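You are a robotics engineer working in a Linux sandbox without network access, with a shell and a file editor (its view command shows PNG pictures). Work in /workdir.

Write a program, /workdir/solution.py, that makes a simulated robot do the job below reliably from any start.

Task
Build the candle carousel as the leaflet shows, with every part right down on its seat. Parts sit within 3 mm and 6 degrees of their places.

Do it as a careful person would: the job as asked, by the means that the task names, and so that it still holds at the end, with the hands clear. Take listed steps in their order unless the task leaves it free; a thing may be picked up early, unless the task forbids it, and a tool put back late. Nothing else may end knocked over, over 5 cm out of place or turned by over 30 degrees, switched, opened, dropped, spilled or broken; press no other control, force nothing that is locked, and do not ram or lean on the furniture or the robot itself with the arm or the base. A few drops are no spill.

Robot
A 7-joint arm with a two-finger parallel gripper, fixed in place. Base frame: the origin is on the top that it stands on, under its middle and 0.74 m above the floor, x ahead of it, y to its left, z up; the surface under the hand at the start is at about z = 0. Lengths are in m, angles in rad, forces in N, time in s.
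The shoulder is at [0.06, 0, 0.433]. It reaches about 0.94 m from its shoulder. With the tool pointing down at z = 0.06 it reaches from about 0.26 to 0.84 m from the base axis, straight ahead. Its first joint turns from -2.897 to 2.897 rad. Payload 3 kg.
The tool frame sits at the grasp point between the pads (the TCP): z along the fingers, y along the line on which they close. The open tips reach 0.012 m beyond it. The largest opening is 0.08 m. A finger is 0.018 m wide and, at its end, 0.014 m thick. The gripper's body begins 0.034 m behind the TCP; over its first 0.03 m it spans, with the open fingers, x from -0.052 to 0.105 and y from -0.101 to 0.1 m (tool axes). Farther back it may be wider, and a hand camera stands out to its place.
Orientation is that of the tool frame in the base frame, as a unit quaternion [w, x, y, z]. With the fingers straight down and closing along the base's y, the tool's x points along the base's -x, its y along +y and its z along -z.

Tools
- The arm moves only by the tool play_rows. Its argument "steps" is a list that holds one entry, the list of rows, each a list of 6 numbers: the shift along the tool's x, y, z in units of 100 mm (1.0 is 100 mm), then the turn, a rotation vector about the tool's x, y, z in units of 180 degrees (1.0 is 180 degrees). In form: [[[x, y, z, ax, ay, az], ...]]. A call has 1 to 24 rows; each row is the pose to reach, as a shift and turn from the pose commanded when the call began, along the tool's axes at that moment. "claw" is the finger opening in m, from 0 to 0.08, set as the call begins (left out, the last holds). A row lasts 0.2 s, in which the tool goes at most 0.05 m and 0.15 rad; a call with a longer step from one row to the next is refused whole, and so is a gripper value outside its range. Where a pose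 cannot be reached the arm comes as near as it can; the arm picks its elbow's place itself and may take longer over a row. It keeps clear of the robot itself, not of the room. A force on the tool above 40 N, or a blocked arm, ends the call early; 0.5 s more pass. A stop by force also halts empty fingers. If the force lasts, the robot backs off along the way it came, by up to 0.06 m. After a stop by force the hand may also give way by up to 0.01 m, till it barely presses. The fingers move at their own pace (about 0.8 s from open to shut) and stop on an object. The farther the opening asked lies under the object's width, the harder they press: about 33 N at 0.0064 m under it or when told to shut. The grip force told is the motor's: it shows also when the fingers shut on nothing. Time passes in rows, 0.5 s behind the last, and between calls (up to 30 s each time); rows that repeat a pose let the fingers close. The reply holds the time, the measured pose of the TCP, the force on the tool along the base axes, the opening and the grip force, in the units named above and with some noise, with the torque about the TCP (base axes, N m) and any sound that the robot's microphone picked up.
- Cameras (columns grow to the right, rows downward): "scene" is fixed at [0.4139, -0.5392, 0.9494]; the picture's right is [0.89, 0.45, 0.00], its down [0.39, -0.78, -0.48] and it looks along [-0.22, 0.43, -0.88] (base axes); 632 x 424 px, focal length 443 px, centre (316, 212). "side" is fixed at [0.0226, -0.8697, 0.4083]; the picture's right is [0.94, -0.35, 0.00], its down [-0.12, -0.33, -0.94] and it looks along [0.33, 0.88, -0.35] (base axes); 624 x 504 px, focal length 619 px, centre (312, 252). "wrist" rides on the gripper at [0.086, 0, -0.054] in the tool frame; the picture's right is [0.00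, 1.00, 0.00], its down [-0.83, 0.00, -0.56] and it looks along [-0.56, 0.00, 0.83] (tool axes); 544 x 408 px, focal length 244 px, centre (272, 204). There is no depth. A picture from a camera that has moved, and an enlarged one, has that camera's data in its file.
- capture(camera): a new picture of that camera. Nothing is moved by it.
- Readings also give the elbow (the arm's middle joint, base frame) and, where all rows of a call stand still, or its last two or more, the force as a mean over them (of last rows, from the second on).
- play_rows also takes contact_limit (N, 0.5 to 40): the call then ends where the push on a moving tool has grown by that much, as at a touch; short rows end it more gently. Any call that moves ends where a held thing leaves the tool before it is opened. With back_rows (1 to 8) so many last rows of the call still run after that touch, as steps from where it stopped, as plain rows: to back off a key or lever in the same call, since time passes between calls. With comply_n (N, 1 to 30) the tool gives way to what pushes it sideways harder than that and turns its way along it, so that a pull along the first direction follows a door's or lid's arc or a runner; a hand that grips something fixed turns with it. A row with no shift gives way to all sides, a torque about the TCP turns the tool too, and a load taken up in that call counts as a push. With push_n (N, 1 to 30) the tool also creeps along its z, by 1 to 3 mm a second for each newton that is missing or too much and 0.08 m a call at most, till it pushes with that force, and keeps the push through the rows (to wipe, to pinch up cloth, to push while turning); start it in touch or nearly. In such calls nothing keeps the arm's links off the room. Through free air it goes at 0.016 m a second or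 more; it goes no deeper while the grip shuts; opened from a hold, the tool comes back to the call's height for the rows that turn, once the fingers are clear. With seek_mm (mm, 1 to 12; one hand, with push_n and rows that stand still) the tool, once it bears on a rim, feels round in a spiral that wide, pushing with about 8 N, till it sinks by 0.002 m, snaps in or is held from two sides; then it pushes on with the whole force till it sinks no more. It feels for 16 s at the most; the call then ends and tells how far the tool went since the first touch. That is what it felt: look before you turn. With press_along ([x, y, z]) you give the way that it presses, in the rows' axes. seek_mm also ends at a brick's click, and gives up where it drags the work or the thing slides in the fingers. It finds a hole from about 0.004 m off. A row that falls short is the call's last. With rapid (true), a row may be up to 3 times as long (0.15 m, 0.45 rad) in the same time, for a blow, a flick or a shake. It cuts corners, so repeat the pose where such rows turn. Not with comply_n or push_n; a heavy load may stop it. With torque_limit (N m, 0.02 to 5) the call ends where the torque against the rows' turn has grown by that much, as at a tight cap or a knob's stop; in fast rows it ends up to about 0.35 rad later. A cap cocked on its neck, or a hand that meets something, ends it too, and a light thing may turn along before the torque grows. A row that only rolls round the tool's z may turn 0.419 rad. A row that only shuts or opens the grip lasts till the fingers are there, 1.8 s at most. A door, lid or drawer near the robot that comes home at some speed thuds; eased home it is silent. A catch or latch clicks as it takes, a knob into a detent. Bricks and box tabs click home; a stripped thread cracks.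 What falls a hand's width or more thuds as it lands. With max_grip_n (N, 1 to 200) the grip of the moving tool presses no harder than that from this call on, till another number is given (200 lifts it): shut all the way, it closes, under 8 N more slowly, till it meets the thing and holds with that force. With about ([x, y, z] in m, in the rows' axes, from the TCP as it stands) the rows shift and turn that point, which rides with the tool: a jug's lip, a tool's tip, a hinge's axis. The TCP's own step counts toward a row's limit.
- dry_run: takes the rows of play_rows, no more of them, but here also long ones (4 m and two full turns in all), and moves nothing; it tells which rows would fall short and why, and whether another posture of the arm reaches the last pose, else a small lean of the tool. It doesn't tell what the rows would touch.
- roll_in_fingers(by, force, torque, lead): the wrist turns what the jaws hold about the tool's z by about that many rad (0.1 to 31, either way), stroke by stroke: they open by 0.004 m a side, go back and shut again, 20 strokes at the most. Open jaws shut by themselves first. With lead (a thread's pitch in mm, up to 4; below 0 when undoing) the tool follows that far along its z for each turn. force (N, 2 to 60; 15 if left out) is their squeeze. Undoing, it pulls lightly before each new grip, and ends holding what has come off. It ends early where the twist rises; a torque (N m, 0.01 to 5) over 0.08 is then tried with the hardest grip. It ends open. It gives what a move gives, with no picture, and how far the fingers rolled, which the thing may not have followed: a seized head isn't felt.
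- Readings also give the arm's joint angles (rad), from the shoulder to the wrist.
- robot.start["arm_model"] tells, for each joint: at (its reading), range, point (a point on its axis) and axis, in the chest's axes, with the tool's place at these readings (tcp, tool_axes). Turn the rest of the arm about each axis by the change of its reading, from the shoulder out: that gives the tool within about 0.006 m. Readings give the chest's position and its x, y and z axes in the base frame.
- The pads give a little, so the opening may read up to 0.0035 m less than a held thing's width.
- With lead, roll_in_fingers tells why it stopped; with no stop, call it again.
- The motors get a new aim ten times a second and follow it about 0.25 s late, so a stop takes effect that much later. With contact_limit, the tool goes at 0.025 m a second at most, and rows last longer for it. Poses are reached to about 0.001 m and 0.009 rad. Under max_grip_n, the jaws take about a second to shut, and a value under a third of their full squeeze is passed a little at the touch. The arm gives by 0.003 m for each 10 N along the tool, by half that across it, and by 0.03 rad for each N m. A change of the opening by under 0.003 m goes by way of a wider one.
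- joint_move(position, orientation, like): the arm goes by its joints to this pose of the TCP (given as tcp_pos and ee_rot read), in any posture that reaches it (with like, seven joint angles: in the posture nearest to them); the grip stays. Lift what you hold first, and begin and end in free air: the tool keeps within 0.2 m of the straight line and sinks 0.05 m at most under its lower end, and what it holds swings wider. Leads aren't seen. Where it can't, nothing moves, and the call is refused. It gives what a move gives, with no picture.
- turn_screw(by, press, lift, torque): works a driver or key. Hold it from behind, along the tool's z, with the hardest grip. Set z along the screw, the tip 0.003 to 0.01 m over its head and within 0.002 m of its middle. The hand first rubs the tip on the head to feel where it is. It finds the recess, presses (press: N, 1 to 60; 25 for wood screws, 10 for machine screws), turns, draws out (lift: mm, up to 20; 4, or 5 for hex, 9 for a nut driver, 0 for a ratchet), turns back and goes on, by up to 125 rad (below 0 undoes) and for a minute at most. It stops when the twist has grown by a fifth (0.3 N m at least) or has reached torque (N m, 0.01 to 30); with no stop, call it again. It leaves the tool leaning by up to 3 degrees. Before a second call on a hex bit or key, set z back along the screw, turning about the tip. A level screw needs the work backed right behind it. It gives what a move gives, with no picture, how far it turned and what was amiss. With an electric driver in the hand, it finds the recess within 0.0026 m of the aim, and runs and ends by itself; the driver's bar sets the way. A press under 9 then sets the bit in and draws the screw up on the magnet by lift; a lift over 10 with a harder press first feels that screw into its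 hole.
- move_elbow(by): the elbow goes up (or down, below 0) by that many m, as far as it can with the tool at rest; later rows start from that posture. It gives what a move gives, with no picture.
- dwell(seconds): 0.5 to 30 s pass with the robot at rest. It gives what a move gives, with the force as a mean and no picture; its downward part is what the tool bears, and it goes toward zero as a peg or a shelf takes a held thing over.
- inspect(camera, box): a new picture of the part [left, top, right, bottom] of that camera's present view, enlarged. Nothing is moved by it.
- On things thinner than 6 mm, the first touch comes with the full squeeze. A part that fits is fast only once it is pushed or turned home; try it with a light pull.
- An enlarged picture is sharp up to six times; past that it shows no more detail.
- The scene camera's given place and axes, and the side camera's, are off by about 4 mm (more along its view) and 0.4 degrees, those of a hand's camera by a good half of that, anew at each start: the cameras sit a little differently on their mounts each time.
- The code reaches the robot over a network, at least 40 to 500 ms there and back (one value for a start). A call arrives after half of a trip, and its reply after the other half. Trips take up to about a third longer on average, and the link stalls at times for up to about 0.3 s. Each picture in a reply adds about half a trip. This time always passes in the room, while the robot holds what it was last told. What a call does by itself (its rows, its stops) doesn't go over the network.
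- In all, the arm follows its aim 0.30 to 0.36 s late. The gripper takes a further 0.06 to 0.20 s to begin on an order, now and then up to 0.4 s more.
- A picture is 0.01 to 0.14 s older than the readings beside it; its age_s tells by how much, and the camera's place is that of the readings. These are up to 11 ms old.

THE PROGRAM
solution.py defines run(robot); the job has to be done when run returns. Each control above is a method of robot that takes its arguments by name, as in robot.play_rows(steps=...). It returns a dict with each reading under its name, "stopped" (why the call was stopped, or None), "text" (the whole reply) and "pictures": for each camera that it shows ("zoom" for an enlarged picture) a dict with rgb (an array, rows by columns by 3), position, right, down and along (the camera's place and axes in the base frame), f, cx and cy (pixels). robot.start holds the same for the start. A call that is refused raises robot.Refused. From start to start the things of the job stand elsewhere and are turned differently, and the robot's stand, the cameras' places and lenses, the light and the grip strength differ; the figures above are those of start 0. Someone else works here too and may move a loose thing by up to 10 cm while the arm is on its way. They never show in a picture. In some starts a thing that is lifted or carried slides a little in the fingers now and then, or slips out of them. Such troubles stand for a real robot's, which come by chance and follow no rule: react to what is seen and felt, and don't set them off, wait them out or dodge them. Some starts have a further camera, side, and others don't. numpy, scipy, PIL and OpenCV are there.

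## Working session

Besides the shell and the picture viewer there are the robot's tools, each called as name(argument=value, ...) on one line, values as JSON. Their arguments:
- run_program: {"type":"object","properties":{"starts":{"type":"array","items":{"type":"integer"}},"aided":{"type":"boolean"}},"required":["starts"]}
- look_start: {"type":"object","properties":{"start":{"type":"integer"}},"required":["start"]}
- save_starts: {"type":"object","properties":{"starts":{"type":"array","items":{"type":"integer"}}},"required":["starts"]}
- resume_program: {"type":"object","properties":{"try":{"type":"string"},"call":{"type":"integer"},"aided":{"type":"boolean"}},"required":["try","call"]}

Start 0 reads:
time_s: 0.0
tcp_pos: [0.5363, -0.1066, 0.2605]
ee_rot: [0.0, 0.0, 1.0, 0.0]
contact_force: [0.4, -0.1, -0.2]
moment: [0.0, 0.05, -0.02]
finger_gap: 0.0799
gripper_force: 0.0
joint angles: [-0.876, 0.134, 0.646, 2.435, -0.143, 0.602, -0.117]
elbow: [0.1637, -0.0511, 0.7367]
chest position: [-0.0001, -0.0, 0.433]
chest axes: [[1.0, -0.0002, 0.0], [0.0002, 1.0, 0.0], [0.0, 0.0, 1.0]]
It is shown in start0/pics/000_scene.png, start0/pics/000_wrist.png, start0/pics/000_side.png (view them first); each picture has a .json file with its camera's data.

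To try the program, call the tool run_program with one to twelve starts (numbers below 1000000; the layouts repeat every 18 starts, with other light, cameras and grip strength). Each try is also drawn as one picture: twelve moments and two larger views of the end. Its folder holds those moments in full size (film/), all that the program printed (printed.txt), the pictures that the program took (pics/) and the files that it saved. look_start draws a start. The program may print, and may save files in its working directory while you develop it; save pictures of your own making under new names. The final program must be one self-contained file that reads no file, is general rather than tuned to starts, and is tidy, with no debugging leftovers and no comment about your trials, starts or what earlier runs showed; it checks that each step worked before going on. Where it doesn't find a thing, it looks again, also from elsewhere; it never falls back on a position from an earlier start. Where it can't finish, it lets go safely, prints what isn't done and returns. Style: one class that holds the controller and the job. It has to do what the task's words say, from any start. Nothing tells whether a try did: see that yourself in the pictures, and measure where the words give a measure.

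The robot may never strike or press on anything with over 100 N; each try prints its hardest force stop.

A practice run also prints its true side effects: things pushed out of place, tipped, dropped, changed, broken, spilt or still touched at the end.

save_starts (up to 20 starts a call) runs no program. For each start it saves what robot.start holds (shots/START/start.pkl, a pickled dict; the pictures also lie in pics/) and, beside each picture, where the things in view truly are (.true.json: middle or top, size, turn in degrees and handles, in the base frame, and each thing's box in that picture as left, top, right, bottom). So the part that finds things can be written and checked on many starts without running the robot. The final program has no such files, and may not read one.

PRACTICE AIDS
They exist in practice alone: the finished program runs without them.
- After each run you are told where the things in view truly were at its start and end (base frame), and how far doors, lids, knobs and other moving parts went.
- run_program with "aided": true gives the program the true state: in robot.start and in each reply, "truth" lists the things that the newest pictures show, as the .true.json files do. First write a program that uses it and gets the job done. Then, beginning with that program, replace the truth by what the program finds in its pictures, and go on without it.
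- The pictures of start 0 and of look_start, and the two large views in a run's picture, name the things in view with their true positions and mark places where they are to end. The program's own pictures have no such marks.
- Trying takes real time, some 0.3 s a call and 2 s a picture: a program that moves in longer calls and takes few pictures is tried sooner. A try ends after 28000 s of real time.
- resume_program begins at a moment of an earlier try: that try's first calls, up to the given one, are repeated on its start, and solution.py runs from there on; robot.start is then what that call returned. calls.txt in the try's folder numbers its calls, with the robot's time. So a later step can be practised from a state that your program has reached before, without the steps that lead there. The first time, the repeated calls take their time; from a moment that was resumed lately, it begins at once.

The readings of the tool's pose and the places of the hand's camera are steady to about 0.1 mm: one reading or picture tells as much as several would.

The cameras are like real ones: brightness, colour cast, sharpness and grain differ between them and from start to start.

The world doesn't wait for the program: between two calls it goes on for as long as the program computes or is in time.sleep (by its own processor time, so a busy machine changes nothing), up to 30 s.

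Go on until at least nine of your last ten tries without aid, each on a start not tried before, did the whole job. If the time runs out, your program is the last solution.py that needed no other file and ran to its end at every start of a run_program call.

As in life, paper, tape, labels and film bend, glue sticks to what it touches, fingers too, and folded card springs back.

```bash
cd /workdir; ls -laR . | head -50; cat start0/pics/*.json
```

```text
.:
total 16
drwxr-xr-x  4 agent agent 4096 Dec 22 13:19 .
drwxr-xr-x 22 root  root  4096 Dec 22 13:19 ..
drwxr-xr-x  2 agent agent 4096 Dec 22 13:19 pics
drwxr-xr-x  3 agent agent 4096 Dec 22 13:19 start0

./pics:
total 8
drwxr-xr-x 2 agent agent 4096 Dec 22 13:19 .
drwxr-xr-x 4 agent agent 4096 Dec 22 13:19 ..

./start0:
total 12
drwxr-xr-x 3 agent agent 4096 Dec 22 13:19 .
drwxr-xr-x 4 agent agent 4096 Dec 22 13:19 ..
drwxr-xr-x 2 agent agent 4096 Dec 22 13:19 pics

./start0/pics:
total 1116
drwxr-xr-x 2 agent agent   4096 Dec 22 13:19 .
drwxr-xr-x 3 agent agent   4096 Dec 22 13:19 ..
-rw-r--r-- 1 agent agent    198 Jan  1  1970 000_scene.json
-rw-r--r-- 1 agent agent 393753 Jan  1  1970 000_scene.png
-rw-r--r-- 1 agent agent    197 Jan  1  1970 000_side.json
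-rw-r--r-- 1 agent agent 444320 Jan  1  1970 000_side.png
-rw-r--r-- 1 agent agent    198 Jan  1  1970 000_wrist.json
-rw-r--r-- 1 agent agent 275975 Jan  1  1970 000_wrist.png
{"position": [0.4139, -0.5392, 0.9494], "right": [0.8936, 0.4489, 0.0], "down": [0.3939, -0.7841, -0.4796], "along": [-0.2153, 0.4285, -0.8775], "f": 442.9, "cx": 316.0, "cy": 212.0, "age_s": 0.101}{"position": [0.0226, -0.8697, 0.4083], "right": [0.9372, -0.3488, 0.0], "down": [-0.123, -0.3306, -0.9357], "along": [0.3264, 0.877, -0.3528], "f": 618.7, "cx": 312.0, "cy": 252.0, "age_s": 0.115}{"position": [0.4513, -0.1071, 0.3157], "right": [0.0021, 1.0, -0.0006], "down": [0.8265, -0.0014, 0.5629], "along": [0.5629, -0.0016, -0.8265], "f": 243.7, "cx": 272.0, "cy": 204.0, "age_s": 0.027}
```

View /workdir/start0/pics/000_scene.png

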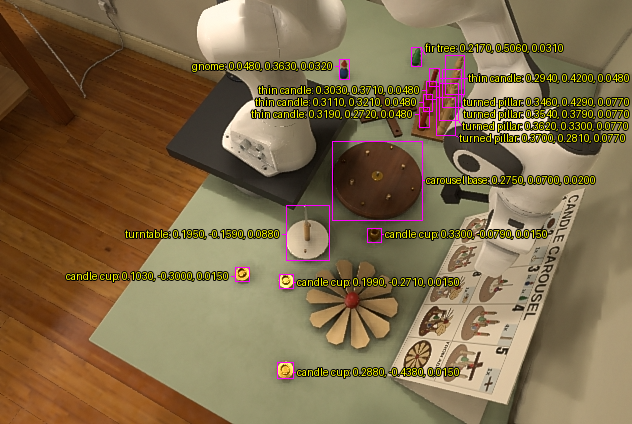

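View /workdir/start0/pics/000_wrist.png

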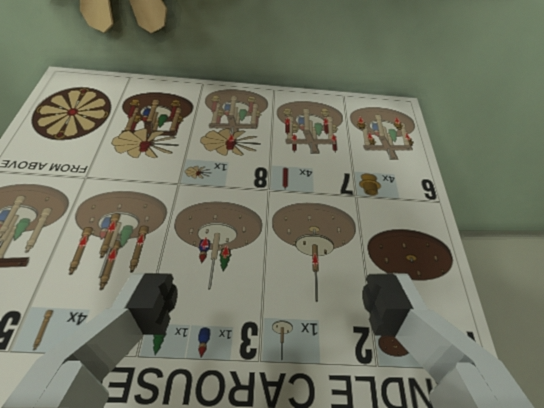

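View /workdir/start0/pics/000_side.png

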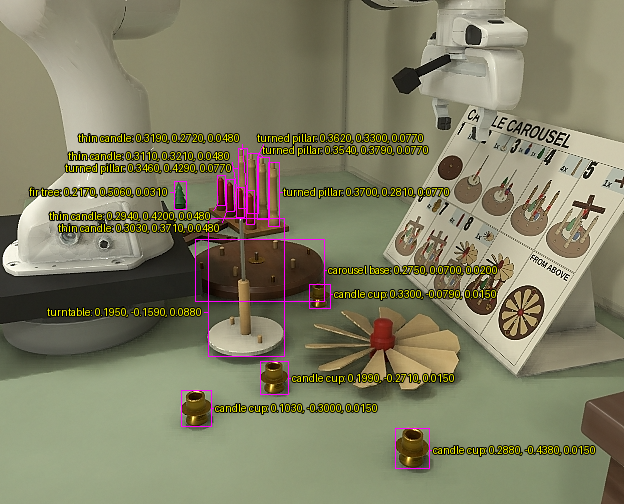

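save_starts(starts=[0,1,2,3,4,5,6,7,8,9,10,11,12,13,14,15,16,17])

```text
shots/0: start.pkl, pics/000_scene.true.json, pics/000_wrist.true.json, pics/000_side.true.json
shots/1: start.pkl, pics/000_scene.true.json, pics/000_wrist.true.json, pics/000_side.true.json
shots/2: start.pkl, pics/000_scene.true.json, pics/000_wrist.true.json, pics/000_side.true.json
shots/3: start.pkl, pics/000_scene.true.json, pics/000_wrist.true.json, pics/000_side.true.json
shots/4: start.pkl, pics/000_scene.true.json, pics/000_wrist.true.json, pics/000_side.true.json
shots/5: start.pkl, pics/000_scene.true.json, pics/000_wrist.true.json, pics/000_side.true.json
shots/6: start.pkl, pics/000_scene.true.json, pics/000_wrist.true.json, pics/000_side.true.json
shots/7: start.pkl, pics/000_scene.true.json, pics/000_wrist.true.json, pics/000_side.true.json
shots/8: start.pkl, pics/000_scene.true.json, pics/000_wrist.true.json, pics/000_side.true.json
shots/9: start.pkl, pics/000_scene.true.json, pics/000_wrist.true.json, pics/000_side.true.json
shots/10: start.pkl, pics/000_scene.true.json, pics/000_wrist.true.json, pics/000_side.true.json
shots/11: start.pkl, pics/000_scene.true.json, pics/000_wrist.true.json, pics/000_side.true.json
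shots/12: start.pkl, pics/000_scene.true.json, pics/000_wrist.true.json, pics/000_side.true.json
shots/13: start.pkl, pics/000_scene.true.json, pics/000_wrist.true.json, pics/000_side.true.json
shots/14: start.pkl, pics/000_scene.true.json, pics/000_wrist.true.json, pics/000_side.true.json
shots/15: start.pkl, pics/000_scene.true.json, pics/000_wrist.true.json, pics/000_side.true.json
shots/16: start.pkl, pics/000_scene.true.json, pics/000_wrist.true.json, pics/000_side.true.json
shots/17: start.pkl, pics/000_scene.true.json, pics/000_wrist.true.json, pics/000_side.true.json
```

```bash
cd /workdir; nproc; free -g; python3 -c "import sys,cv2,numpy,scipy,PIL;print(sys.version,cv2.__version__,numpy.__version__,scipy.__version__,PIL.__version__)"; pip list 2>/dev/null; which gcc g++ clang
```

```text
2
               total        used        free      shared  buff/cache   available
Mem:               3           0           3           0           0           3
Swap:              0           0           0
3.13.15 (main, Aug  5 2026, 12:25:43) [GCC 15.3.0] 4.12.0 2.3.5 1.16.1 12.3.0which: no gcc in (/usr/local/sbin:/usr/local/bin:/usr/sbin:/usr/bin:/sbin:/bin)
which: no g++ in (/usr/local/sbin:/usr/local/bin:/usr/sbin:/usr/bin:/sbin:/bin)
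which: no clang in (/usr/local/sbin:/usr/local/bin:/usr/sbin:/usr/bin:/sbin:/bin)
```

```bash
cd /workdir; ls -R shots/0 shots/1; cat shots/0/pics/*.true.json; python3 -c "
import pickle
s=pickle.load(open('shots/0/start.pkl','rb'))
for k,v in s.items():
    if k=='pictures':
        for c,p in v.items(): print(c,{a:(b if a!='rgb' else (b.shape,b.dtype)) for a,b in p.items()})
    else: print(k,repr(v))
"
```

```text
shots/0:
pics
start.pkl

shots/0/pics:
000_scene.json
000_scene.png
000_scene.true.json
000_side.json
000_side.png
000_side.true.json
000_wrist.json
000_wrist.png
000_wrist.true.json

shots/1:
pics
start.pkl

shots/1/pics:
000_scene.json
000_scene.png
000_scene.true.json
000_side.json
000_side.png
000_side.true.json
000_wrist.json
000_wrist.png
000_wrist.true.json
{"time_s": 0.0, "things": [{"name": "carousel base", "centre": [0.275, 0.07, 0.02], "size": [0.226, 0.226, 0.039], "yaw": -90.0, "tilt": 0, "foot_top_z": [0.0, 0.039], "box": [332, 141, 422, 220]}, {"name": "turntable", "centre": [0.195, -0.159, 0.088], "size": [0.1, 0.1, 0.175], "yaw": -72.0, "tilt": 0, "foot_top_z": [0.0, 0.175], "box": [286, 205, 329, 260]}, {"name": "fir tree", "centre": [0.217, 0.506, 0.031], "size": [0.029, 0.029, 0.062], "yaw": 87.0, "tilt": 0, "foot_top_z": [0.0, 0.062], "box": [411, 47, 421, 66]}, {"name": "gnome", "centre": [0.048, 0.363, 0.032], "size": [0.027, 0.027, 0.064], "yaw": 142.0, "tilt": 0, "foot_top_z": [0.0, 0.064], "box": [339, 59, 349, 79]}, {"name": "turned pillar", "centre": [0.346, 0.429, 0.077], "size": [0.022, 0.022, 0.129], "yaw": -81.0, "tilt": 0, "foot_top_z": [0.012, 0.141], "box": [445, 55, 464, 94]}, {"name": "candle cup", "centre": [0.199, -0.271, 0.015], "size": [0.032, 0.032, 0.03], "yaw": -32.0, "tilt": 0, "foot_top_z": [0.0, 0.03], "box":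 [279, 274, 293, 288]}, {"name": "thin candle", "centre": [0.294, 0.42, 0.048], "size": [0.014, 0.014, 0.072], "yaw": -81.0, "tilt": 0, "foot_top_z": [0.012, 0.084], "box": [429, 68, 439, 86]}, {"name": "turned pillar", "centre": [0.354, 0.379, 0.077], "size": [0.022, 0.022, 0.129], "yaw": -81.0, "tilt": 0, "foot_top_z": [0.012, 0.141], "box": [442, 69, 461, 107]}, {"name": "candle cup", "centre": [0.288, -0.438, 0.015], "size": [0.032, 0.032, 0.03], "yaw": -4.0, "tilt": 0, "foot_top_z": [0.0, 0.03], "box": [277, 362, 293, 378]}, {"name": "thin candle", "centre": [0.303, 0.371, 0.048], "size": [0.014, 0.014, 0.072], "yaw": -81.0, "tilt": 0, "foot_top_z": [0.012, 0.084], "box": [426, 81, 436, 99]}, {"name": "turned pillar", "centre": [0.362, 0.33, 0.077], "size": [0.022, 0.022, 0.129], "yaw": -81.0, "tilt": 0, "foot_top_z": [0.012, 0.141], "box": [439, 83, 458, 120]}, {"name": "candle cup", "centre": [0.103, -0.3, 0.015], "size": [0.032, 0.032, 0.03], "yaw": -90.0, "tilt": 0, "foot_top_z": [0.0, 0.03], "box": [235, 267, 249, 281]}, {"name": "thin candle", "centre": [0.311, 0.321, 0.048], "size": [0.014, 0.014, 0.072], "yaw": -81.0, "tilt": 0, "foot_top_z": [0.012, 0.084], "box": [423, 94, 432, 111]}, {"name": "turned pillar", "centre": [0.37, 0.281, 0.077], "size": [0.022, 0.022, 0.129], "yaw": -81.0, "tilt": 0, "foot_top_z": [0.012, 0.141], "box": [436, 97, 455, 135]}, {"name": "candle cup", "centre": [0.33, -0.079, 0.015], "size": [0.032, 0.032, 0.03], "yaw": -110.0, "tilt": 0, "foot_top_z": [0.0, 0.03], "box": [367, 228, 381, 242]}, {"name": "thin candle", "centre": [0.319, 0.272, 0.048], "size": [0.014, 0.014, 0.072], "yaw": -81.0, "tilt": 0, "foot_top_z": [0.012, 0.084], "box": [419, 107, 429, 127]}]}{"time_s": 0.0, "things": [{"name": "carousel base", "centre": [0.275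, 0.07, 0.02], "size": [0.226, 0.226, 0.039], "yaw": -90.0, "tilt": 0, "foot_top_z": [0.0, 0.039], "box": [195, 239, 324, 301]}, {"name": "turntable", "centre": [0.195, -0.159, 0.088], "size": [0.1, 0.1, 0.175], "yaw": -72.0, "tilt": 0, "foot_top_z": [0.0, 0.175], "box": [208, 218, 284, 356]}, {"name": "fir tree", "centre": [0.217, 0.506, 0.031], "size": [0.029, 0.029, 0.062], "yaw": 87.0, "tilt": 0, "foot_top_z": [0.0, 0.062], "box": [174, 181, 186, 209]}, {"name": "gnome", "centre": [0.048, 0.363, 0.032], "size": [0.027, 0.027, 0.064], "yaw": 142.0, "tilt": 0, "foot_top_z": [0.0, 0.064]}, {"name": "turned pillar", "centre": [0.346, 0.429, 0.077], "size": [0.022, 0.022, 0.129], "yaw": -81.0, "tilt": 0, "foot_top_z": [0.012, 0.141], "box": [238, 148, 247, 208]}, {"name": "candle cup", "centre": [0.199, -0.271, 0.015], "size": [0.032, 0.032, 0.03], "yaw": -32.0, "tilt": 0, "foot_top_z": [0.0, 0.03], "box": [260, 361, 288, 394]}, {"name": "thin candle", "centre": [0.294, 0.42, 0.048], "size": [0.014, 0.014, 0.072], "yaw": -81.0, "tilt": 0, "foot_top_z": [0.012, 0.084], "box": [217, 175, 225, 205]}, {"name": "turned pillar", "centre": [0.354, 0.379, 0.077], "size": [0.022, 0.022, 0.129], "yaw": -81.0, "tilt": 0, "foot_top_z": [0.012, 0.141], "box": [247, 153, 258, 213]}, {"name": "candle cup", "centre": [0.288, -0.438, 0.015], "size": [0.032, 0.032, 0.03], "yaw": -4.0, "tilt": 0, "foot_top_z": [0.0, 0.03], "box": [395, 428, 429, 468]}, {"name": "thin candle", "centre": [0.303, 0.371, 0.048], "size": [0.014, 0.014, 0.072], "yaw": -81.0, "tilt": 0, "foot_top_z": [0.012, 0.084], "box": [226, 179, 234, 211]}, {"name": "turned pillar", "centre": [0.362, 0.33, 0.077], "size": [0.022, 0.022, 0.129], "yaw": -81.0, "tilt": 0, "foot_top_z": [0.012, 0.141], "box": [257, 157, 269, 219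]}, {"name": "candle cup", "centre": [0.103, -0.3, 0.015], "size": [0.032, 0.032, 0.03], "yaw": -90.0, "tilt": 0, "foot_top_z": [0.0, 0.03], "box": [181, 390, 211, 426]}, {"name": "thin candle", "centre": [0.311, 0.321, 0.048], "size": [0.014, 0.014, 0.072], "yaw": -81.0, "tilt": 0, "foot_top_z": [0.012, 0.084], "box": [236, 187, 244, 217]}, {"name": "turned pillar", "centre": [0.37, 0.281, 0.077], "size": [0.022, 0.022, 0.129], "yaw": -81.0, "tilt": 0, "foot_top_z": [0.012, 0.141], "box": [268, 162, 279, 226]}, {"name": "candle cup", "centre": [0.33, -0.079, 0.015], "size": [0.032, 0.032, 0.03], "yaw": -110.0, "tilt": 0, "foot_top_z": [0.0, 0.03], "box": [309, 284, 330, 308]}, {"name": "thin candle", "centre": [0.319, 0.272, 0.048], "size": [0.014, 0.014, 0.072], "yaw": -81.0, "tilt": 0, "foot_top_z": [0.012, 0.084], "box": [246, 190, 254, 224]}]}{"time_s": 0.0, "things": [{"name": "carousel base", "centre": [0.275, 0.07, 0.02], "size": [0.226, 0.226, 0.039], "yaw": -90.0, "tilt": 0, "foot_top_z": [0.0, 0.039]}, {"name": "turntable", "centre": [0.195, -0.159, 0.088], "size": [0.1, 0.1, 0.175], "yaw": -72.0, "tilt": 0, "foot_top_z": [0.0, 0.175]}, {"name": "fir tree", "centre": [0.217, 0.506, 0.031], "size": [0.029, 0.029, 0.062], "yaw": 87.0, "tilt": 0, "foot_top_z": [0.0, 0.062]}, {"name": "gnome", "centre": [0.048, 0.363, 0.032], "size": [0.027, 0.027, 0.064], "yaw": 142.0, "tilt": 0, "foot_top_z": [0.0, 0.064]}, {"name": "turned pillar", "centre": [0.346, 0.429, 0.077], "size": [0.022, 0.022, 0.129], "yaw": -81.0, "tilt": 0, "foot_top_z": [0.012, 0.141]}, {"name": "candle cup", "centre": [0.199, -0.271, 0.015], "size": [0.032, 0.032, 0.03], "yaw": -32.0, "tilt": 0, "foot_top_z": [0.0, 0.03]}, {"name": "thin candle", "centre": [0.294, 0.42, 0.048], "size": [0.014, 0.014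, 0.072], "yaw": -81.0, "tilt": 0, "foot_top_z": [0.012, 0.084]}, {"name": "turned pillar", "centre": [0.354, 0.379, 0.077], "size": [0.022, 0.022, 0.129], "yaw": -81.0, "tilt": 0, "foot_top_z": [0.012, 0.141]}, {"name": "candle cup", "centre": [0.288, -0.438, 0.015], "size": [0.032, 0.032, 0.03], "yaw": -4.0, "tilt": 0, "foot_top_z": [0.0, 0.03]}, {"name": "thin candle", "centre": [0.303, 0.371, 0.048], "size": [0.014, 0.014, 0.072], "yaw": -81.0, "tilt": 0, "foot_top_z": [0.012, 0.084]}, {"name": "turned pillar", "centre": [0.362, 0.33, 0.077], "size": [0.022, 0.022, 0.129], "yaw": -81.0, "tilt": 0, "foot_top_z": [0.012, 0.141]}, {"name": "candle cup", "centre": [0.103, -0.3, 0.015], "size": [0.032, 0.032, 0.03], "yaw": -90.0, "tilt": 0, "foot_top_z": [0.0, 0.03]}, {"name": "thin candle", "centre": [0.311, 0.321, 0.048], "size": [0.014, 0.014, 0.072], "yaw": -81.0, "tilt": 0, "foot_top_z": [0.012, 0.084]}, {"name": "turned pillar", "centre": [0.37, 0.281, 0.077], "size": [0.022, 0.022, 0.129], "yaw": -81.0, "tilt": 0, "foot_top_z": [0.012, 0.141]}, {"name": "candle cup", "centre": [0.33, -0.079, 0.015], "size": [0.032, 0.032, 0.03], "yaw": -110.0, "tilt": 0, "foot_top_z": [0.0, 0.03]}, {"name": "thin candle", "centre": [0.319, 0.272, 0.048], "size": [0.014, 0.014, 0.072], "yaw": -81.0, "tilt": 0, "foot_top_z": [0.012, 0.084]}]}stopped None
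text 'time_s: 0.0\ntcp_pos: [0.5363, -0.1066, 0.2605]\nee_rot: [0.0, 0.0, 1.0, 0.0]\ncontact_force: [0.4, -0.1, -0.2]\nmoment: [0.0, 0.05, -0.02]\nfinger_gap: 0.0799\ngripper_force: 0.0\njoint angles: [-0.876, 0.134, 0.646, 2.435, -0.143, 0.602, -0.117]\nelbow: [0.1637, -0.0511, 0.7367]\nchest position: [-0.0001, -0.0, 0.433]\nchest axes: [[1.0, -0.0002, 0.0], [0.0002, 1.0, 0.0], [0.0, 0.0, 1.0]]'
time_s 0.0
tcp_pos [0.5363, -0.1066, 0.2605]
ee_rot [0.0, 0.0, 1.0, 0.0]
contact_force [0.4, -0.1, -0.2]
moment [0.0, 0.05, -0.02]
finger_gap 0.0799
gripper_force 0.0
joint angles [-0.876, 0.134, 0.646, 2.435, -0.143, 0.602, -0.117]
elbow [0.1637, -0.0511, 0.7367]
chest position [-0.0001, -0.0, 0.433]
chest axes [[1.0, -0.0002, 0.0], [0.0002, 1.0, 0.0], [0.0, 0.0, 1.0]]
scene {'position': array([ 0.4139, -0.5392,  0.9494]), 'right': array([0.8936, 0.4489, 0.    ]), 'down': array([ 0.3939, -0.7841, -0.4796]), 'along': array([-0.2153,  0.4285, -0.8775]), 'f': 442.9, 'cx': 316.0, 'cy': 212.0, 'age_s': 0.101, 'rgb': ((424, 632, 3), dtype('uint8'))}
wrist {'position': array([ 0.4513, -0.1071,  0.3157]), 'right': array([ 2.1e-03,  1.0e+00, -6.0e-04]), 'down': array([ 0.8265, -0.0014,  0.5629]), 'along': array([ 0.5629, -0.0016, -0.8265]), 'f': 243.7, 'cx': 272.0, 'cy': 204.0, 'age_s': 0.027, 'rgb': ((408, 544, 3), dtype('uint8'))}
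side {'position': array([ 0.0226, -0.8697,  0.4083]), 'right': array([ 0.9372, -0.3488,  0.    ]), 'down': array([-0.123 , -0.3306, -0.9357]), 'along': array([ 0.3264,  0.877 , -0.3528]), 'f': 618.7, 'cx': 312.0, 'cy': 252.0, 'age_s': 0.115, 'rgb': ((504, 624, 3), dtype('uint8'))}
arm_model {'at': [-0.87633, 0.13491, 0.64507, 2.43543, -0.14294, 0.60266, -0.11746], 'range': [[-2.86234, 2.86234], [-1.72788, 1.72788], [-2.86234, 2.86234], [0.10472, 3.03687], [-2.86234, 2.86234], [-0.57596, 3.12414], [-3.64774, 2.07694]], 'point': [[0.06, 0.0, 0.0], [0.06, 0.0, 0.0], [0.0872, -0.0327, 0.3132], [0.1671, -0.0511, 0.3043], [0.4488, -0.0962, 0.0343], [0.4488, -0.0962, 0.0343], [0.5362, -0.1066, -0.0727]], 'axis': [[0.0, 0.0, 1.0], [0.7684, 0.6399, 0.0], [0.0861, -0.1034, 0.9909], [0.2328, 0.9692, 0.0809], [0.5631, -0.0665, -0.8237], [0.1174, 0.9931, 0.0001], [0.0003, 0.0, -1.0]], 'slides': [False, False, False, False, False, False, False], 'tcp': [0.5362, -0.1066, -0.1727], 'tool_axes': [[-1.0, 0.0003, -0.0003], [0.0003, 1.0, 0.0], [0.0003, 0.0, -1.0]]}
```

```bash
cd /workdir; mkdir -p v; python3 -c "
import pickle,numpy as np,cv2
for g in range(3):
    ims=[]
    for i in range(g*6,g*6+6):
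        s=pickle.load(open(f'shots/{i}/start.pkl','rb'))
        print(i,s['tcp_pos'],s['ee_rot'],{c:(p['rgb'].shape,np.round(p['position'],2).tolist(),p['f']) for c,p in s['pictures'].items()})
        ims.append(cv2.resize(s['pictures']['scene']['rgb'],(632,424)))
    cv2.imwrite(f'v/scenes{g}.png',np.vstack([np.hstack(ims[:3]),np.hstack(ims[3:])])[...,::-1])
"
```

```text
0 [0.5363, -0.1066, 0.2605] [0.0, 0.0, 1.0, 0.0] {'scene': ((424, 632, 3), [0.41, -0.54, 0.95], 442.9), 'wrist': ((408, 544, 3), [0.45, -0.11, 0.32], 243.7), 'side': ((504, 624, 3), [0.02, -0.87, 0.41], 618.7)}
1 [0.3945, 0.3296, 0.2438] [0.0, 0.0, 1.0, 0.0] {'scene': ((424, 632, 3), [0.4, -0.65, 0.57], 251.6), 'wrist': ((408, 544, 3), [0.31, 0.33, 0.3], 243.7), 'side': ((504, 624, 3), [0.43, -1.01, 0.47], 573.5)}
2 [0.4876, -0.0559, 0.3184] [0.0, 0.0, 1.0, 0.0] {'scene': ((424, 632, 3), [0.11, -0.75, 0.75], 363.5), 'wrist': ((408, 544, 3), [0.4, -0.06, 0.37], 243.7), 'side': ((504, 624, 3), [-0.23, 0.62, 0.75], 537.2)}
3 [0.3493, 0.286, 0.2537] [0.0, 0.0, 1.0, 0.0] {'scene': ((424, 632, 3), [0.58, -0.54, 0.85], 385.9), 'wrist': ((408, 544, 3), [0.26, 0.29, 0.31], 243.7), 'side': ((504, 624, 3), [0.01, -0.86, 0.39], 598.4)}
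4 [0.481, -0.0636, 0.3215] [0.0, 0.0, 1.0, 0.0] {'scene': ((424, 632, 3), [0.42, -0.78, 0.65], 409.7), 'wrist': ((408, 544, 3), [0.39, -0.06, 0.38], 243.7), 'side': ((504, 624, 3), [-0.02, 0.32, 1.09], 591.4)}
5 [0.446, -0.0731, 0.3155] [0.0, 0.0, 1.0, 0.0] {'scene': ((424, 632, 3), [-0.26, -1.25, 1.26], 582.5), 'wrist': ((408, 544, 3), [0.36, -0.07, 0.37], 243.7), 'side': ((504, 624, 3), [-0.13, -0.89, 0.38], 692.4)}
6 [0.4749, 0.1268, 0.3517] [0.0, 0.0, 1.0, 0.0] {'scene': ((424, 632, 3), [0.04, -0.55, 0.88], 406.6), 'wrist': ((408, 544, 3), [0.39, 0.13, 0.41], 243.7), 'side': ((504, 624, 3), [0.45, -0.8, 0.45], 513.6)}
7 [0.1831, 0.4744, 0.3319] [0.0, 0.0, 1.0, 0.0] {'scene': ((424, 632, 3), [-0.07, -0.78, 0.67], 392.3), 'wrist': ((408, 544, 3), [0.1, 0.47, 0.39], 243.7), 'side': ((504, 624, 3), [0.42, -1.23, 0.6], 692.4)}
8 [0.204, 0.4589, 0.3304] [0.0, 0.0, 1.0, 0.0] {'scene': ((424, 632, 3), [0.33, -0.54, 0.83], 387.3), 'wrist': ((408, 544, 3), [0.12, 0.46, 0.39], 243.7), 'side': ((504, 624, 3), [0.02, -0.78, 0.35], 470.7)}
9 [0.4321, -0.2952, 0.3088] [0.0, 0.0, 1.0, 0.0] {'scene': ((424, 632, 3), [0.01, -0.68, 0.9], 364.4), 'wrist': ((408, 544, 3), [0.35, -0.3, 0.36], 243.7), 'side': ((504, 624, 3), [-0.05, -0.99, 0.34], 648.0)}
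10 [0.4602, 0.271, 0.3287] [0.0, 0.0, 1.0, 0.0] {'scene': ((424, 632, 3), [0.02, -0.4, 0.93], 412.1), 'wrist': ((408, 544, 3), [0.37, 0.27, 0.38], 243.7), 'side': ((504, 624, 3), [0.37, -0.75, 0.44], 600.0)}
11 [0.3686, 0.3155, 0.2576] [0.0, 0.0, 1.0, 0.0] {'scene': ((424, 632, 3), [0.41, -0.65, 0.79], 396.3), 'wrist': ((408, 544, 3), [0.28, 0.32, 0.31], 243.7), 'side': ((504, 624, 3), [-0.31, -0.7, 0.55], 661.7)}
12 [0.438, 0.3486, 0.3358] [0.0, 0.0, 1.0, 0.0] {'scene': ((424, 632, 3), [0.06, -0.66, 0.81], 400.6), 'wrist': ((408, 544, 3), [0.35, 0.35, 0.39], 243.7), 'side': ((504, 624, 3), [0.04, -1.59, 0.61], 692.4)}
13 [0.3685, 0.3252, 0.2749] [0.0, 0.0, 1.0, 0.0] {'scene': ((424, 632, 3), [0.11, -0.36, 0.95], 435.1), 'wrist': ((408, 544, 3), [0.28, 0.33, 0.33], 243.7), 'side': ((504, 624, 3), [-0.39, -0.43, 0.48], 560.5)}
14 [0.4188, -0.0743, 0.3394] [0.0, 0.0, 1.0, 0.0] {'scene': ((424, 632, 3), [0.04, -0.5, 0.98], 438.8), 'wrist': ((408, 544, 3), [0.33, -0.08, 0.39], 243.7), 'side': ((504, 624, 3), [0.05, -0.9, 0.34], 670.7)}
15 [0.5127, -0.0197, 0.3208] [0.0, 0.0, 1.0, 0.0] {'scene': ((424, 632, 3), [0.03, -0.77, 0.71], 406.2), 'wrist': ((408, 544, 3), [0.43, -0.02, 0.38], 243.7), 'side': ((504, 624, 3), [-0.48, -1.42, 0.82], 692.4)}
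16 [0.4851, -0.0003, 0.2714] [0.0, 0.0, 1.0, 0.0] {'scene': ((424, 632, 3), [0.0, -0.66, 0.68], 421.2), 'wrist': ((408, 544, 3), [0.4, -0.0, 0.33], 243.7), 'side': ((504, 624, 3), [-0.2, -1.42, 0.76], 692.4)}
17 [0.0197, 0.4145, 0.3425] [0.0, 0.0, 1.0, 0.0] {'scene': ((424, 632, 3), [-0.31, 0.89, 0.72], 455.9), 'wrist': ((408, 544, 3), [-0.07, 0.41, 0.4], 243.7), 'side': ((504, 624, 3), [0.02, -0.58, 0.46], 647.9)}
```

View /workdir/v/scenes0.png

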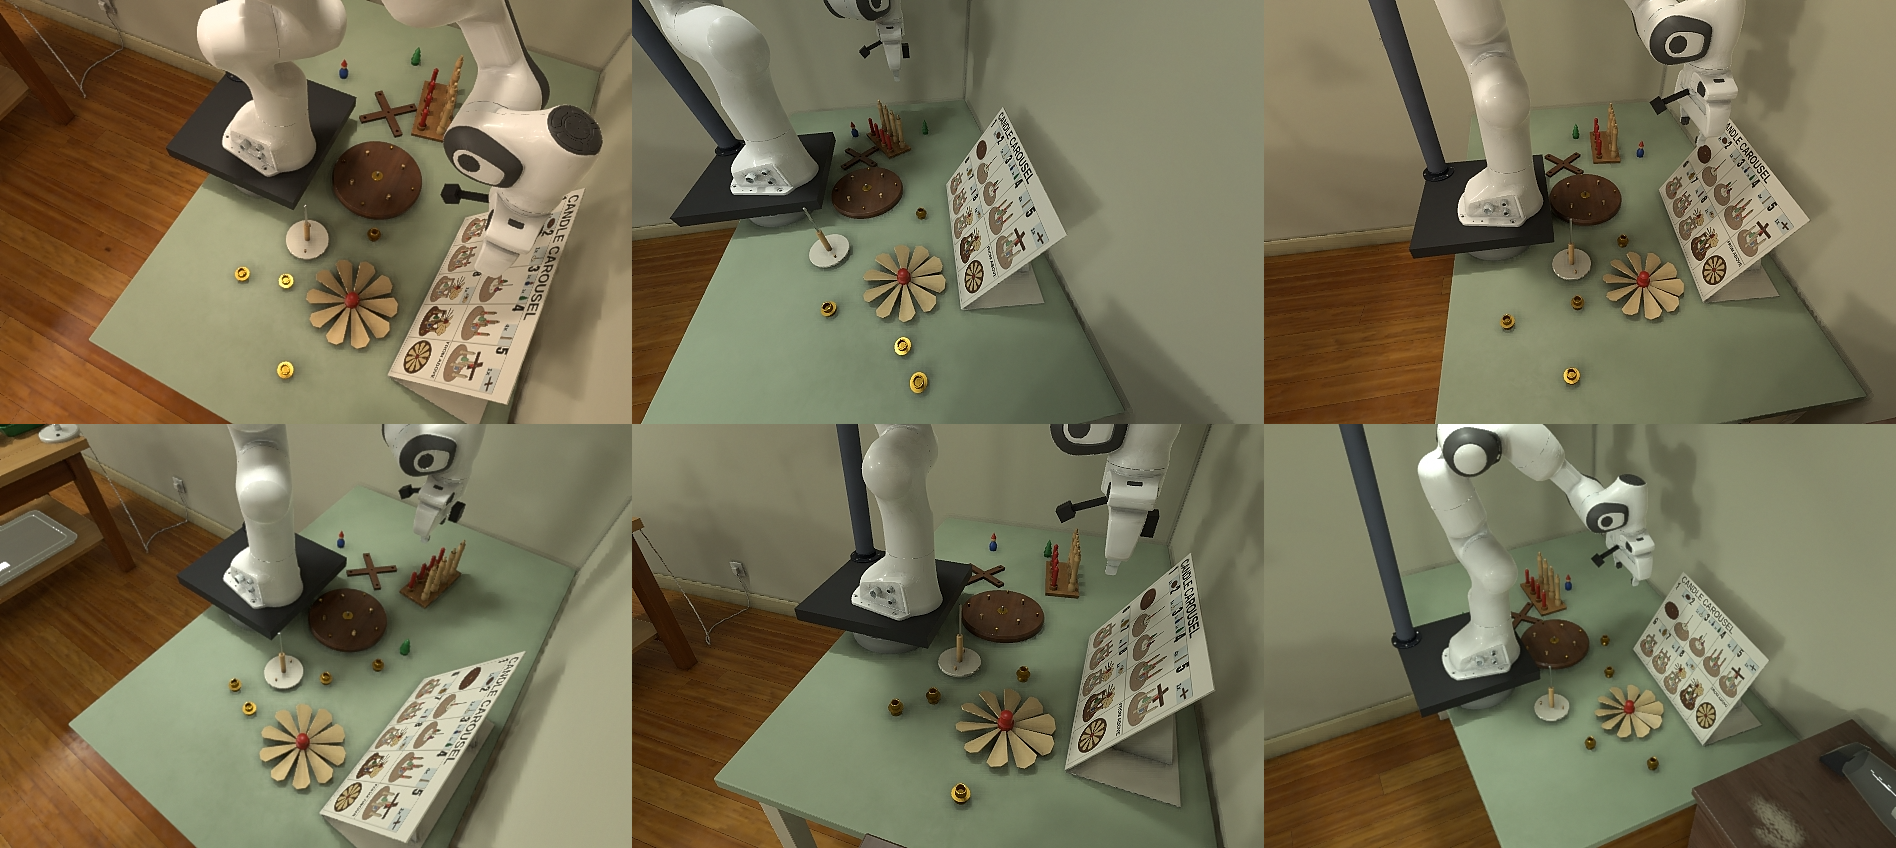

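View /workdir/v/scenes1.png

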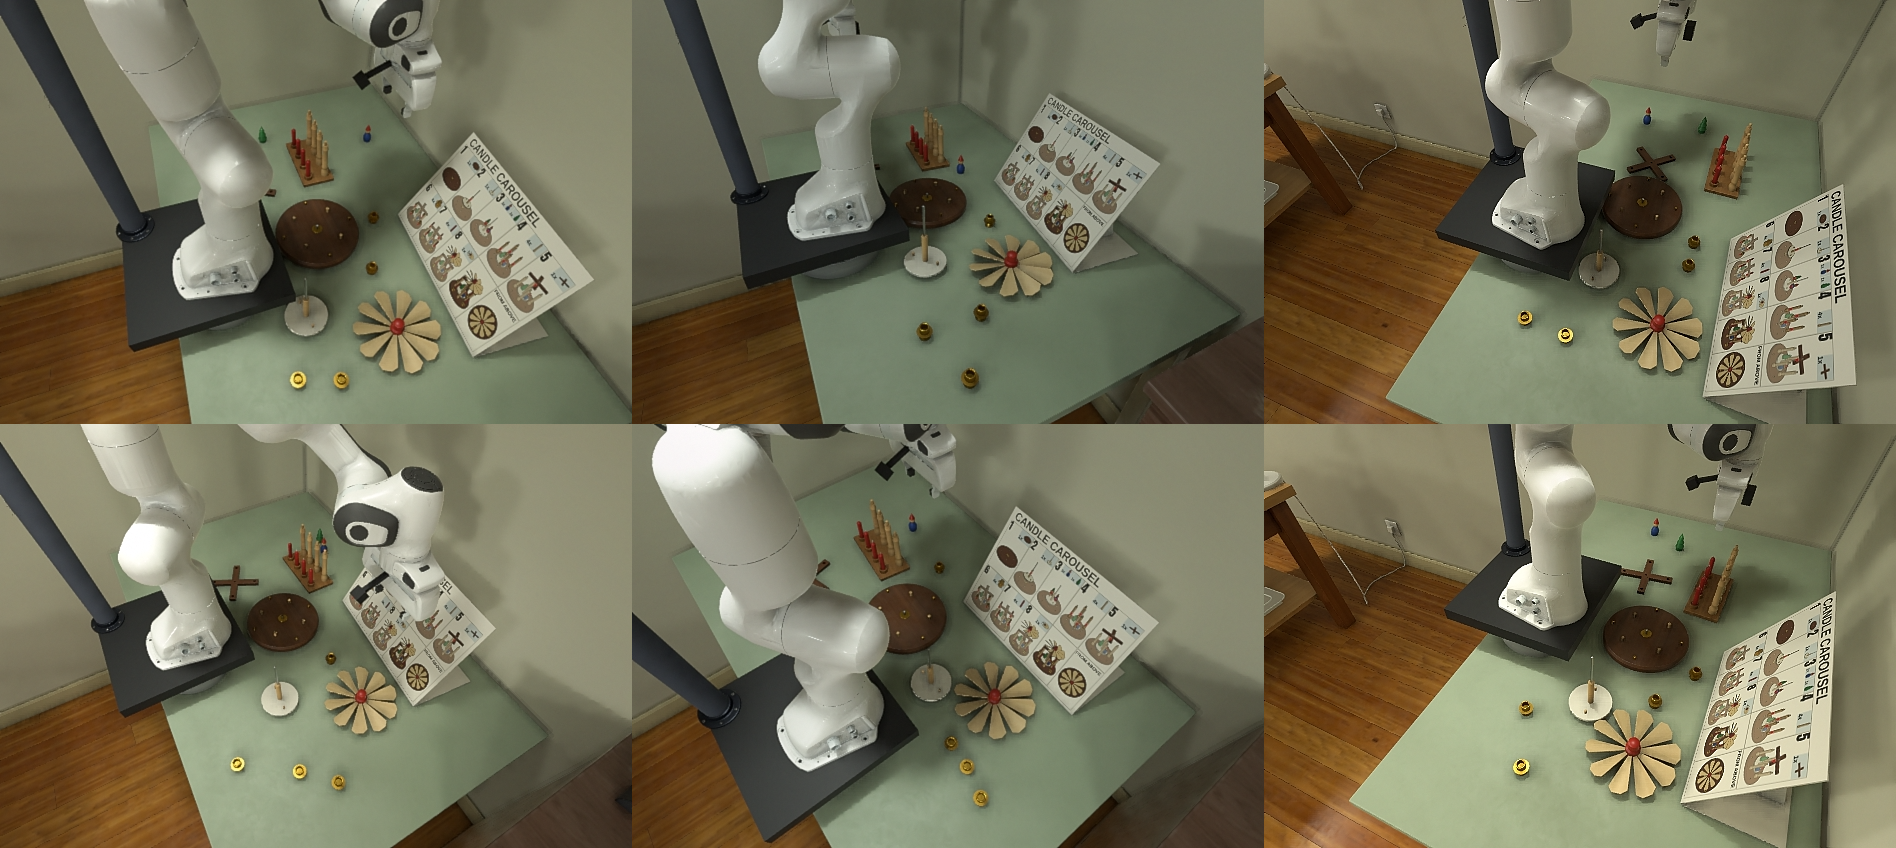

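View /workdir/v/scenes2.png

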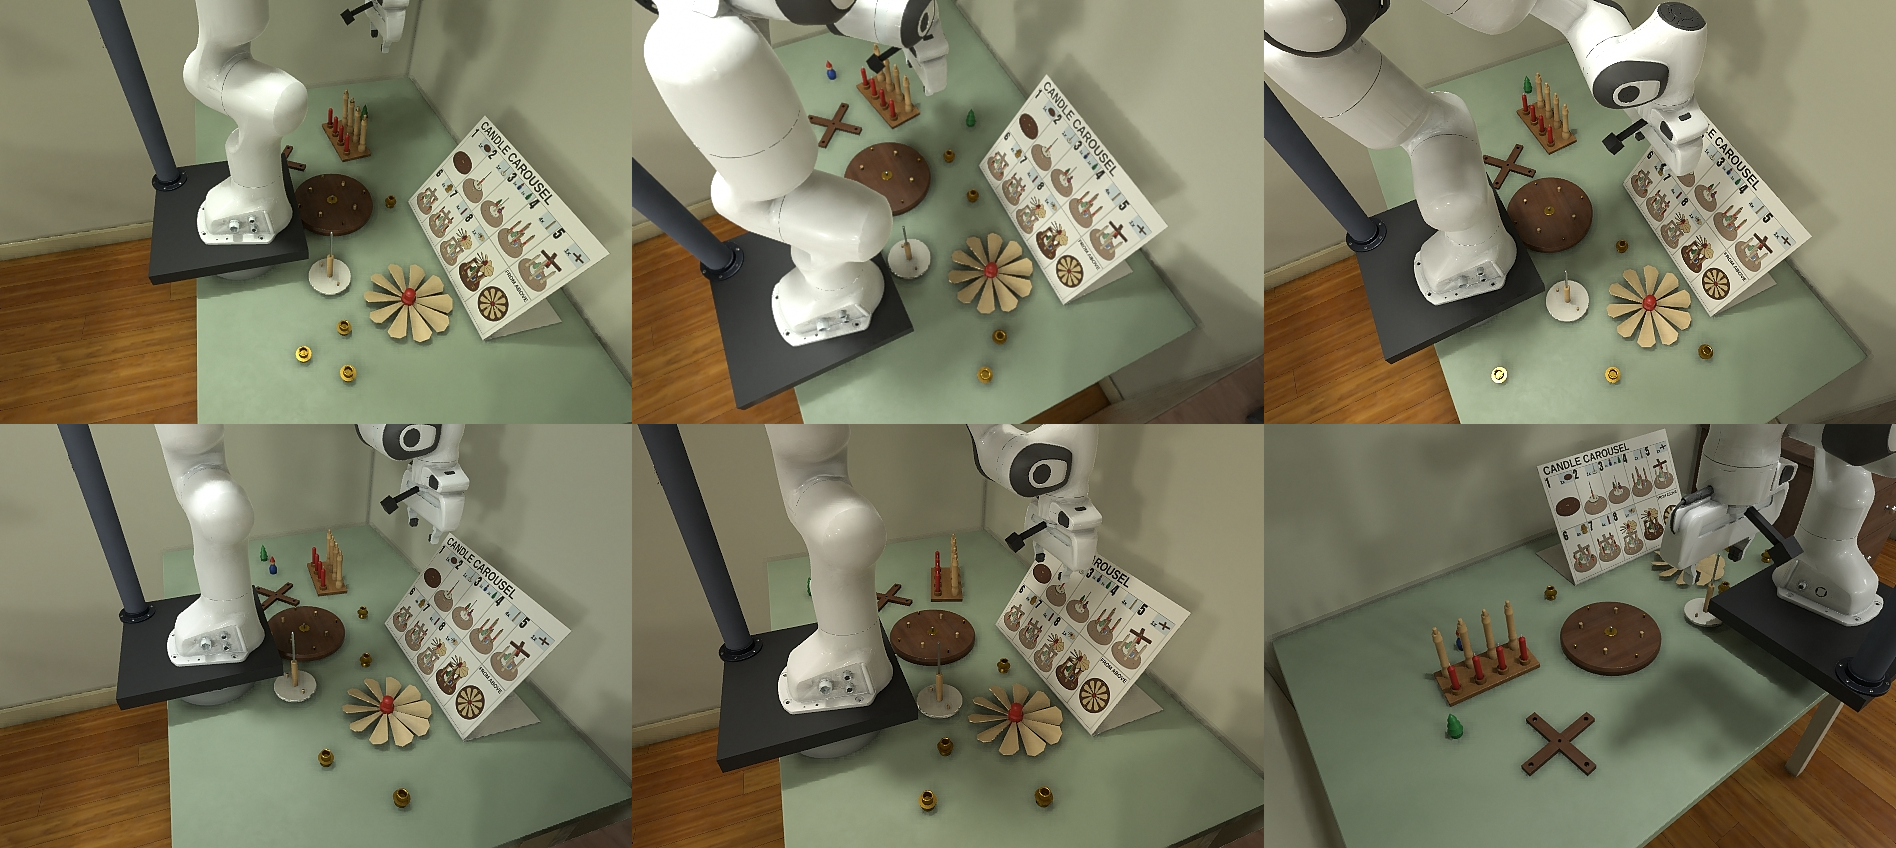

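```bash
cd /workdir; python3 -c "
import json,collections
by=collections.defaultdict(list)
for i in range(18):
    t=json.load(open(f'shots/{i}/pics/000_scene.true.json'))
    print(i,[k for k in t if k not in('time_s','things')],' | '.join(f\"{x['name'][:4]}{x['name'][-4:]} {x['centre'][0]:.3f},{x['centre'][1]:.3f} {x['yaw']:.0f}\" for x in t['things'] if x['name'] not in ('thin candle',) ))
    for x in t['things']: by[x['name']].append((tuple(x['size']),tuple(x['foot_top_z']),tuple(sorted(x.keys()))))
for k,v in by.items(): print(k,collections.Counter([a[:2] for a in v]))
"
```

```text
0 [] carobase 0.275,0.070 -90 | turnable 0.195,-0.159 -72 | fir tree 0.217,0.506 87 | gnomnome 0.048,0.363 142 | turnllar 0.346,0.429 -81 | cand cup 0.199,-0.271 -32 | turnllar 0.354,0.379 -81 | cand cup 0.288,-0.438 -4 | turnllar 0.362,0.330 -81 | cand cup 0.103,-0.300 -90 | turnllar 0.370,0.281 -81 | cand cup 0.330,-0.079 -110
1 [] carobase 0.254,-0.014 -93 | turnable 0.163,-0.230 -56 | fir tree 0.481,0.321 -58 | gnomnome 0.191,0.353 -57 | turnllar 0.314,0.353 -64 | cand cup 0.362,-0.561 -171 | turnllar 0.336,0.308 -64 | cand cup 0.181,-0.390 61 | turnllar 0.358,0.263 -64 | cand cup 0.337,-0.495 -5 | turnllar 0.380,0.218 -64 | cand cup 0.413,-0.145 -142
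2 [] carobase 0.264,0.090 -92 | turnable 0.186,-0.162 -81 | fir tree 0.290,0.461 -66 | gnomnome 0.501,0.302 102 | turnllar 0.417,0.444 -96 | cand cup 0.146,-0.445 170 | turnllar 0.412,0.394 -96 | cand cup 0.183,-0.279 142 | turnllar 0.406,0.344 -96 | cand cup 0.020,-0.304 -48 | turnllar 0.401,0.295 -96 | cand cup 0.335,-0.106 25
3 [] carobase 0.239,0.090 -88 | turnable 0.207,-0.159 -85 | fir tree 0.424,0.089 -75 | gnomnome 0.039,0.353 -93 | turnllar 0.402,0.440 -98 | cand cup 0.391,0.002 166 | turnllar 0.395,0.391 -98 | cand cup 0.206,-0.289 -49 | turnllar 0.388,0.341 -98 | cand cup 0.134,-0.262 -121 | turnllar 0.381,0.292 -98 | cand cup 0.306,-0.111 119
4 [] carobase 0.259,0.133 -86 | turnable 0.209,-0.090 -90 | fir tree 0.322,0.542 164 | gnomnome 0.133,0.529 165 | turnllar 0.403,0.468 -82 | cand cup 0.190,-0.213 -93 | turnllar 0.410,0.418 -82 | cand cup 0.315,-0.411 -148 | turnllar 0.417,0.369 -82 | cand cup 0.128,-0.269 -114 | turnllar 0.423,0.319 -82 | cand cup 0.359,-0.085 73
5 [] carobase 0.269,0.055 -89 | turnable 0.152,-0.197 -41 | gnomnome 0.439,0.320 154 | turnllar 0.360,0.386 -89 | cand cup 0.366,-0.141 10 | turnllar 0.360,0.336 -89 | cand cup 0.311,-0.491 -108 | turnllar 0.361,0.286 -89 | cand cup 0.194,-0.361 159 | turnllar 0.361,0.236 -89 | cand cup 0.421,-0.005 -3 | top ross 0.219,0.235 -48
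6 [] carobase 0.272,0.078 -89 | turnable 0.166,-0.143 -82 | fir tree 0.233,0.503 -82 | gnomnome 0.562,0.394 103 | turnllar 0.371,0.427 -91 | cand cup 0.362,-0.078 -155 | turnllar 0.370,0.377 -91 | cand cup 0.103,-0.275 8 | turnllar 0.369,0.327 -91 | cand cup 0.187,-0.306 11 | turnllar 0.368,0.278 -91 | cand cup 0.435,0.071 -158
7 [] carobase 0.275,0.070 -90 | turnable 0.174,-0.154 -53 | fir tree 0.227,0.589 72 | gnomnome 0.443,0.188 -63 | turnllar 0.420,0.411 -95 | cand cup 0.096,-0.335 -32 | turnllar 0.416,0.361 -95 | cand cup 0.218,-0.342 6 | turnllar 0.411,0.311 -95 | cand cup 0.130,-0.458 -13 | turnllar 0.407,0.261 -95 | cand cup 0.389,-0.086 -103
8 [] carobase 0.236,0.199 -87 | turnable 0.191,-0.046 -100 | fir tree 0.342,0.611 62 | gnomnome 0.154,0.596 77 | turnllar 0.469,0.501 -91 | cand cup 0.175,-0.230 -155 | turnllar 0.468,0.451 -91 | cand cup 0.075,-0.223 2 | turnllar 0.467,0.401 -91 | cand cup 0.394,0.043 127 | turnllar 0.466,0.351 -91 | cand cup 0.396,0.119 27
9 [] carobase 0.291,-0.002 -90 | turnable 0.162,-0.241 -96 | fir tree 0.593,0.289 -130 | gnomnome 0.576,0.229 -114 | turnllar 0.497,0.242 -90 | cand cup -0.004,-0.349 -72 | turnllar 0.497,0.192 -90 | cand cup 0.184,-0.504 -62 | turnllar 0.497,0.142 -90 | cand cup 0.118,-0.437 34 | turnllar 0.497,0.092 -90 | cand cup 0.347,-0.200 -86
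10 [] carobase 0.317,0.181 -94 | turnable 0.257,-0.021 -88 | fir tree 0.149,0.635 -179 | gnomnome 0.535,0.456 -2 | turnllar 0.432,0.498 -97 | cand cup 0.179,-0.304 86 | turnllar 0.425,0.449 -97 | cand cup 0.201,-0.173 27 | turnllar 0.419,0.399 -97 | cand cup 0.197,-0.235 138 | turnllar 0.413,0.350 -97 | cand cup 0.497,0.265 52
11 [] carobase 0.275,0.070 -90 | turnable 0.224,-0.177 -87 | fir tree 0.252,0.508 109 | gnomnome 0.150,0.560 -62 | turnllar 0.423,0.385 -93 | cand cup 0.357,-0.115 71 | turnllar 0.420,0.335 -93 | cand cup 0.098,-0.253 -76 | turnllar 0.418,0.285 -93 | cand cup 0.158,-0.377 40 | turnllar 0.416,0.235 -93 | cand cup 0.423,0.001 -89
12 [] carobase 0.254,0.084 -86 | turnable 0.193,-0.150 -67 | fir tree 0.459,0.465 -89 | gnomnome 0.211,0.550 158 | turnllar 0.381,0.440 -83 | cand cup 0.193,-0.284 -163 | turnllar 0.387,0.390 -83 | cand cup 0.098,-0.324 63 | turnllar 0.393,0.340 -83 | cand cup 0.177,-0.380 30 | turnllar 0.399,0.291 -83 | cand cup 0.413,0.053 -39
13 [] carobase 0.242,0.281 -87 | turnable 0.205,0.045 -84 | fir tree 0.526,0.361 -152 | gnomnome 0.227,0.705 5 | turnllar 0.356,0.620 -79 | cand cup 0.418,0.136 -93 | turnllar 0.365,0.571 -79 | cand cup 0.309,-0.205 76 | turnllar 0.375,0.522 -79 | cand cup 0.245,-0.260 -116 | turnllar 0.384,0.473 -79 | cand cup 0.417,0.274 -159
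14 [] carobase 0.256,0.084 -93 | turnable 0.189,-0.154 -71 | fir tree 0.398,0.546 103 | gnomnome 0.169,0.451 -10 | turnllar 0.401,0.452 -85 | cand cup 0.199,-0.346 72 | turnllar 0.405,0.402 -85 | cand cup 0.373,-0.089 -111 | turnllar 0.409,0.352 -85 | cand cup 0.402,-0.397 87 | turnllar 0.413,0.302 -85 | cand cup -0.014,-0.236 95
15 [] carobase 0.253,0.077 -90 | turnable 0.175,-0.117 -70 | fir tree 0.233,0.538 125 | gnomnome 0.245,0.439 158 | turnllar 0.439,0.416 -96 | cand cup 0.287,-0.449 -157 | turnllar 0.434,0.367 -96 | cand cup 0.182,-0.328 155 | turnllar 0.428,0.317 -96 | cand cup 0.369,-0.084 154 | turnllar 0.423,0.267 -96 | cand cup 0.441,0.110 -15
16 [] carobase 0.282,0.186 -85 | turnable 0.219,-0.046 -75 | fir tree 0.008,0.531 31 | turnllar 0.462,0.503 -109 | cand cup 0.119,-0.266 -169 | turnllar 0.446,0.456 -109 | cand cup 0.311,-0.329 -84 | turnllar 0.430,0.408 -109 | cand cup 0.188,-0.168 -21 | turnllar 0.414,0.361 -109 | cand cup 0.402,0.008 176 | top ross 0.215,0.422 -41
17 [] carobase 0.259,0.393 -94 | turnable 0.186,0.164 -89 | fir tree 0.235,0.782 -51 | gnomnome 0.436,0.669 77 | turnllar 0.370,0.734 -95 | cand cup 0.245,-0.149 -131 | turnllar 0.366,0.684 -95 | cand cup 0.340,-0.112 15 | turnllar 0.362,0.634 -95 | cand cup 0.218,0.059 -16 | turnllar 0.358,0.584 -95 | cand cup 0.466,0.414 64
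carousel base Counter({((0.226, 0.226, 0.039), (0.0, 0.039)): 18})
turntable Counter({((0.1, 0.1, 0.175), (0.0, 0.175)): 18})
fir tree Counter({((0.029, 0.029, 0.062), (0.0, 0.062)): 17})
gnome Counter({((0.027, 0.027, 0.064), (0.0, 0.064)): 17})
turned pillar Counter({((0.022, 0.022, 0.129), (0.012, 0.141)): 72})
candle cup Counter({((0.032, 0.032, 0.03), (0.0, 0.03)): 72})
thin candle Counter({((0.014, 0.014, 0.072), (0.012, 0.084)): 72})
top cross Counter({((0.162, 0.162, 0.011), (0.0, 0.011)): 2})
```

look_start(start=17)

```text
time_s: 0.0
tcp_pos: [0.0197, 0.4145, 0.3425]
ee_rot: [0.0, 0.0, 1.0, 0.0]
contact_force: [0.1, 0.2, 0.1]
moment: [0.01, 0.02, -0.02]
finger_gap: 0.08
gripper_force: 0.0
joint angles: [1.068, -0.321, 0.609, 2.608, 0.25, 0.817, 1.48]
elbow: [0.0043, -0.0069, 0.7547]
chest position: [0.0, -0.0, 0.4332]
chest axes: [[1.0, -0.0002, 0.0], [0.0002, 1.0, 0.0], [0.0, 0.0, 1.0]]
pictures: runs/002_start17/pics/000_scene.png, runs/002_start17/pics/000_wrist.png, runs/002_start17/pics/000_side.png
```

View /workdir/runs/002_start17/pics/000_scene.png

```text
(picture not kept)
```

View /workdir/runs/002_start17/pics/000_side.png

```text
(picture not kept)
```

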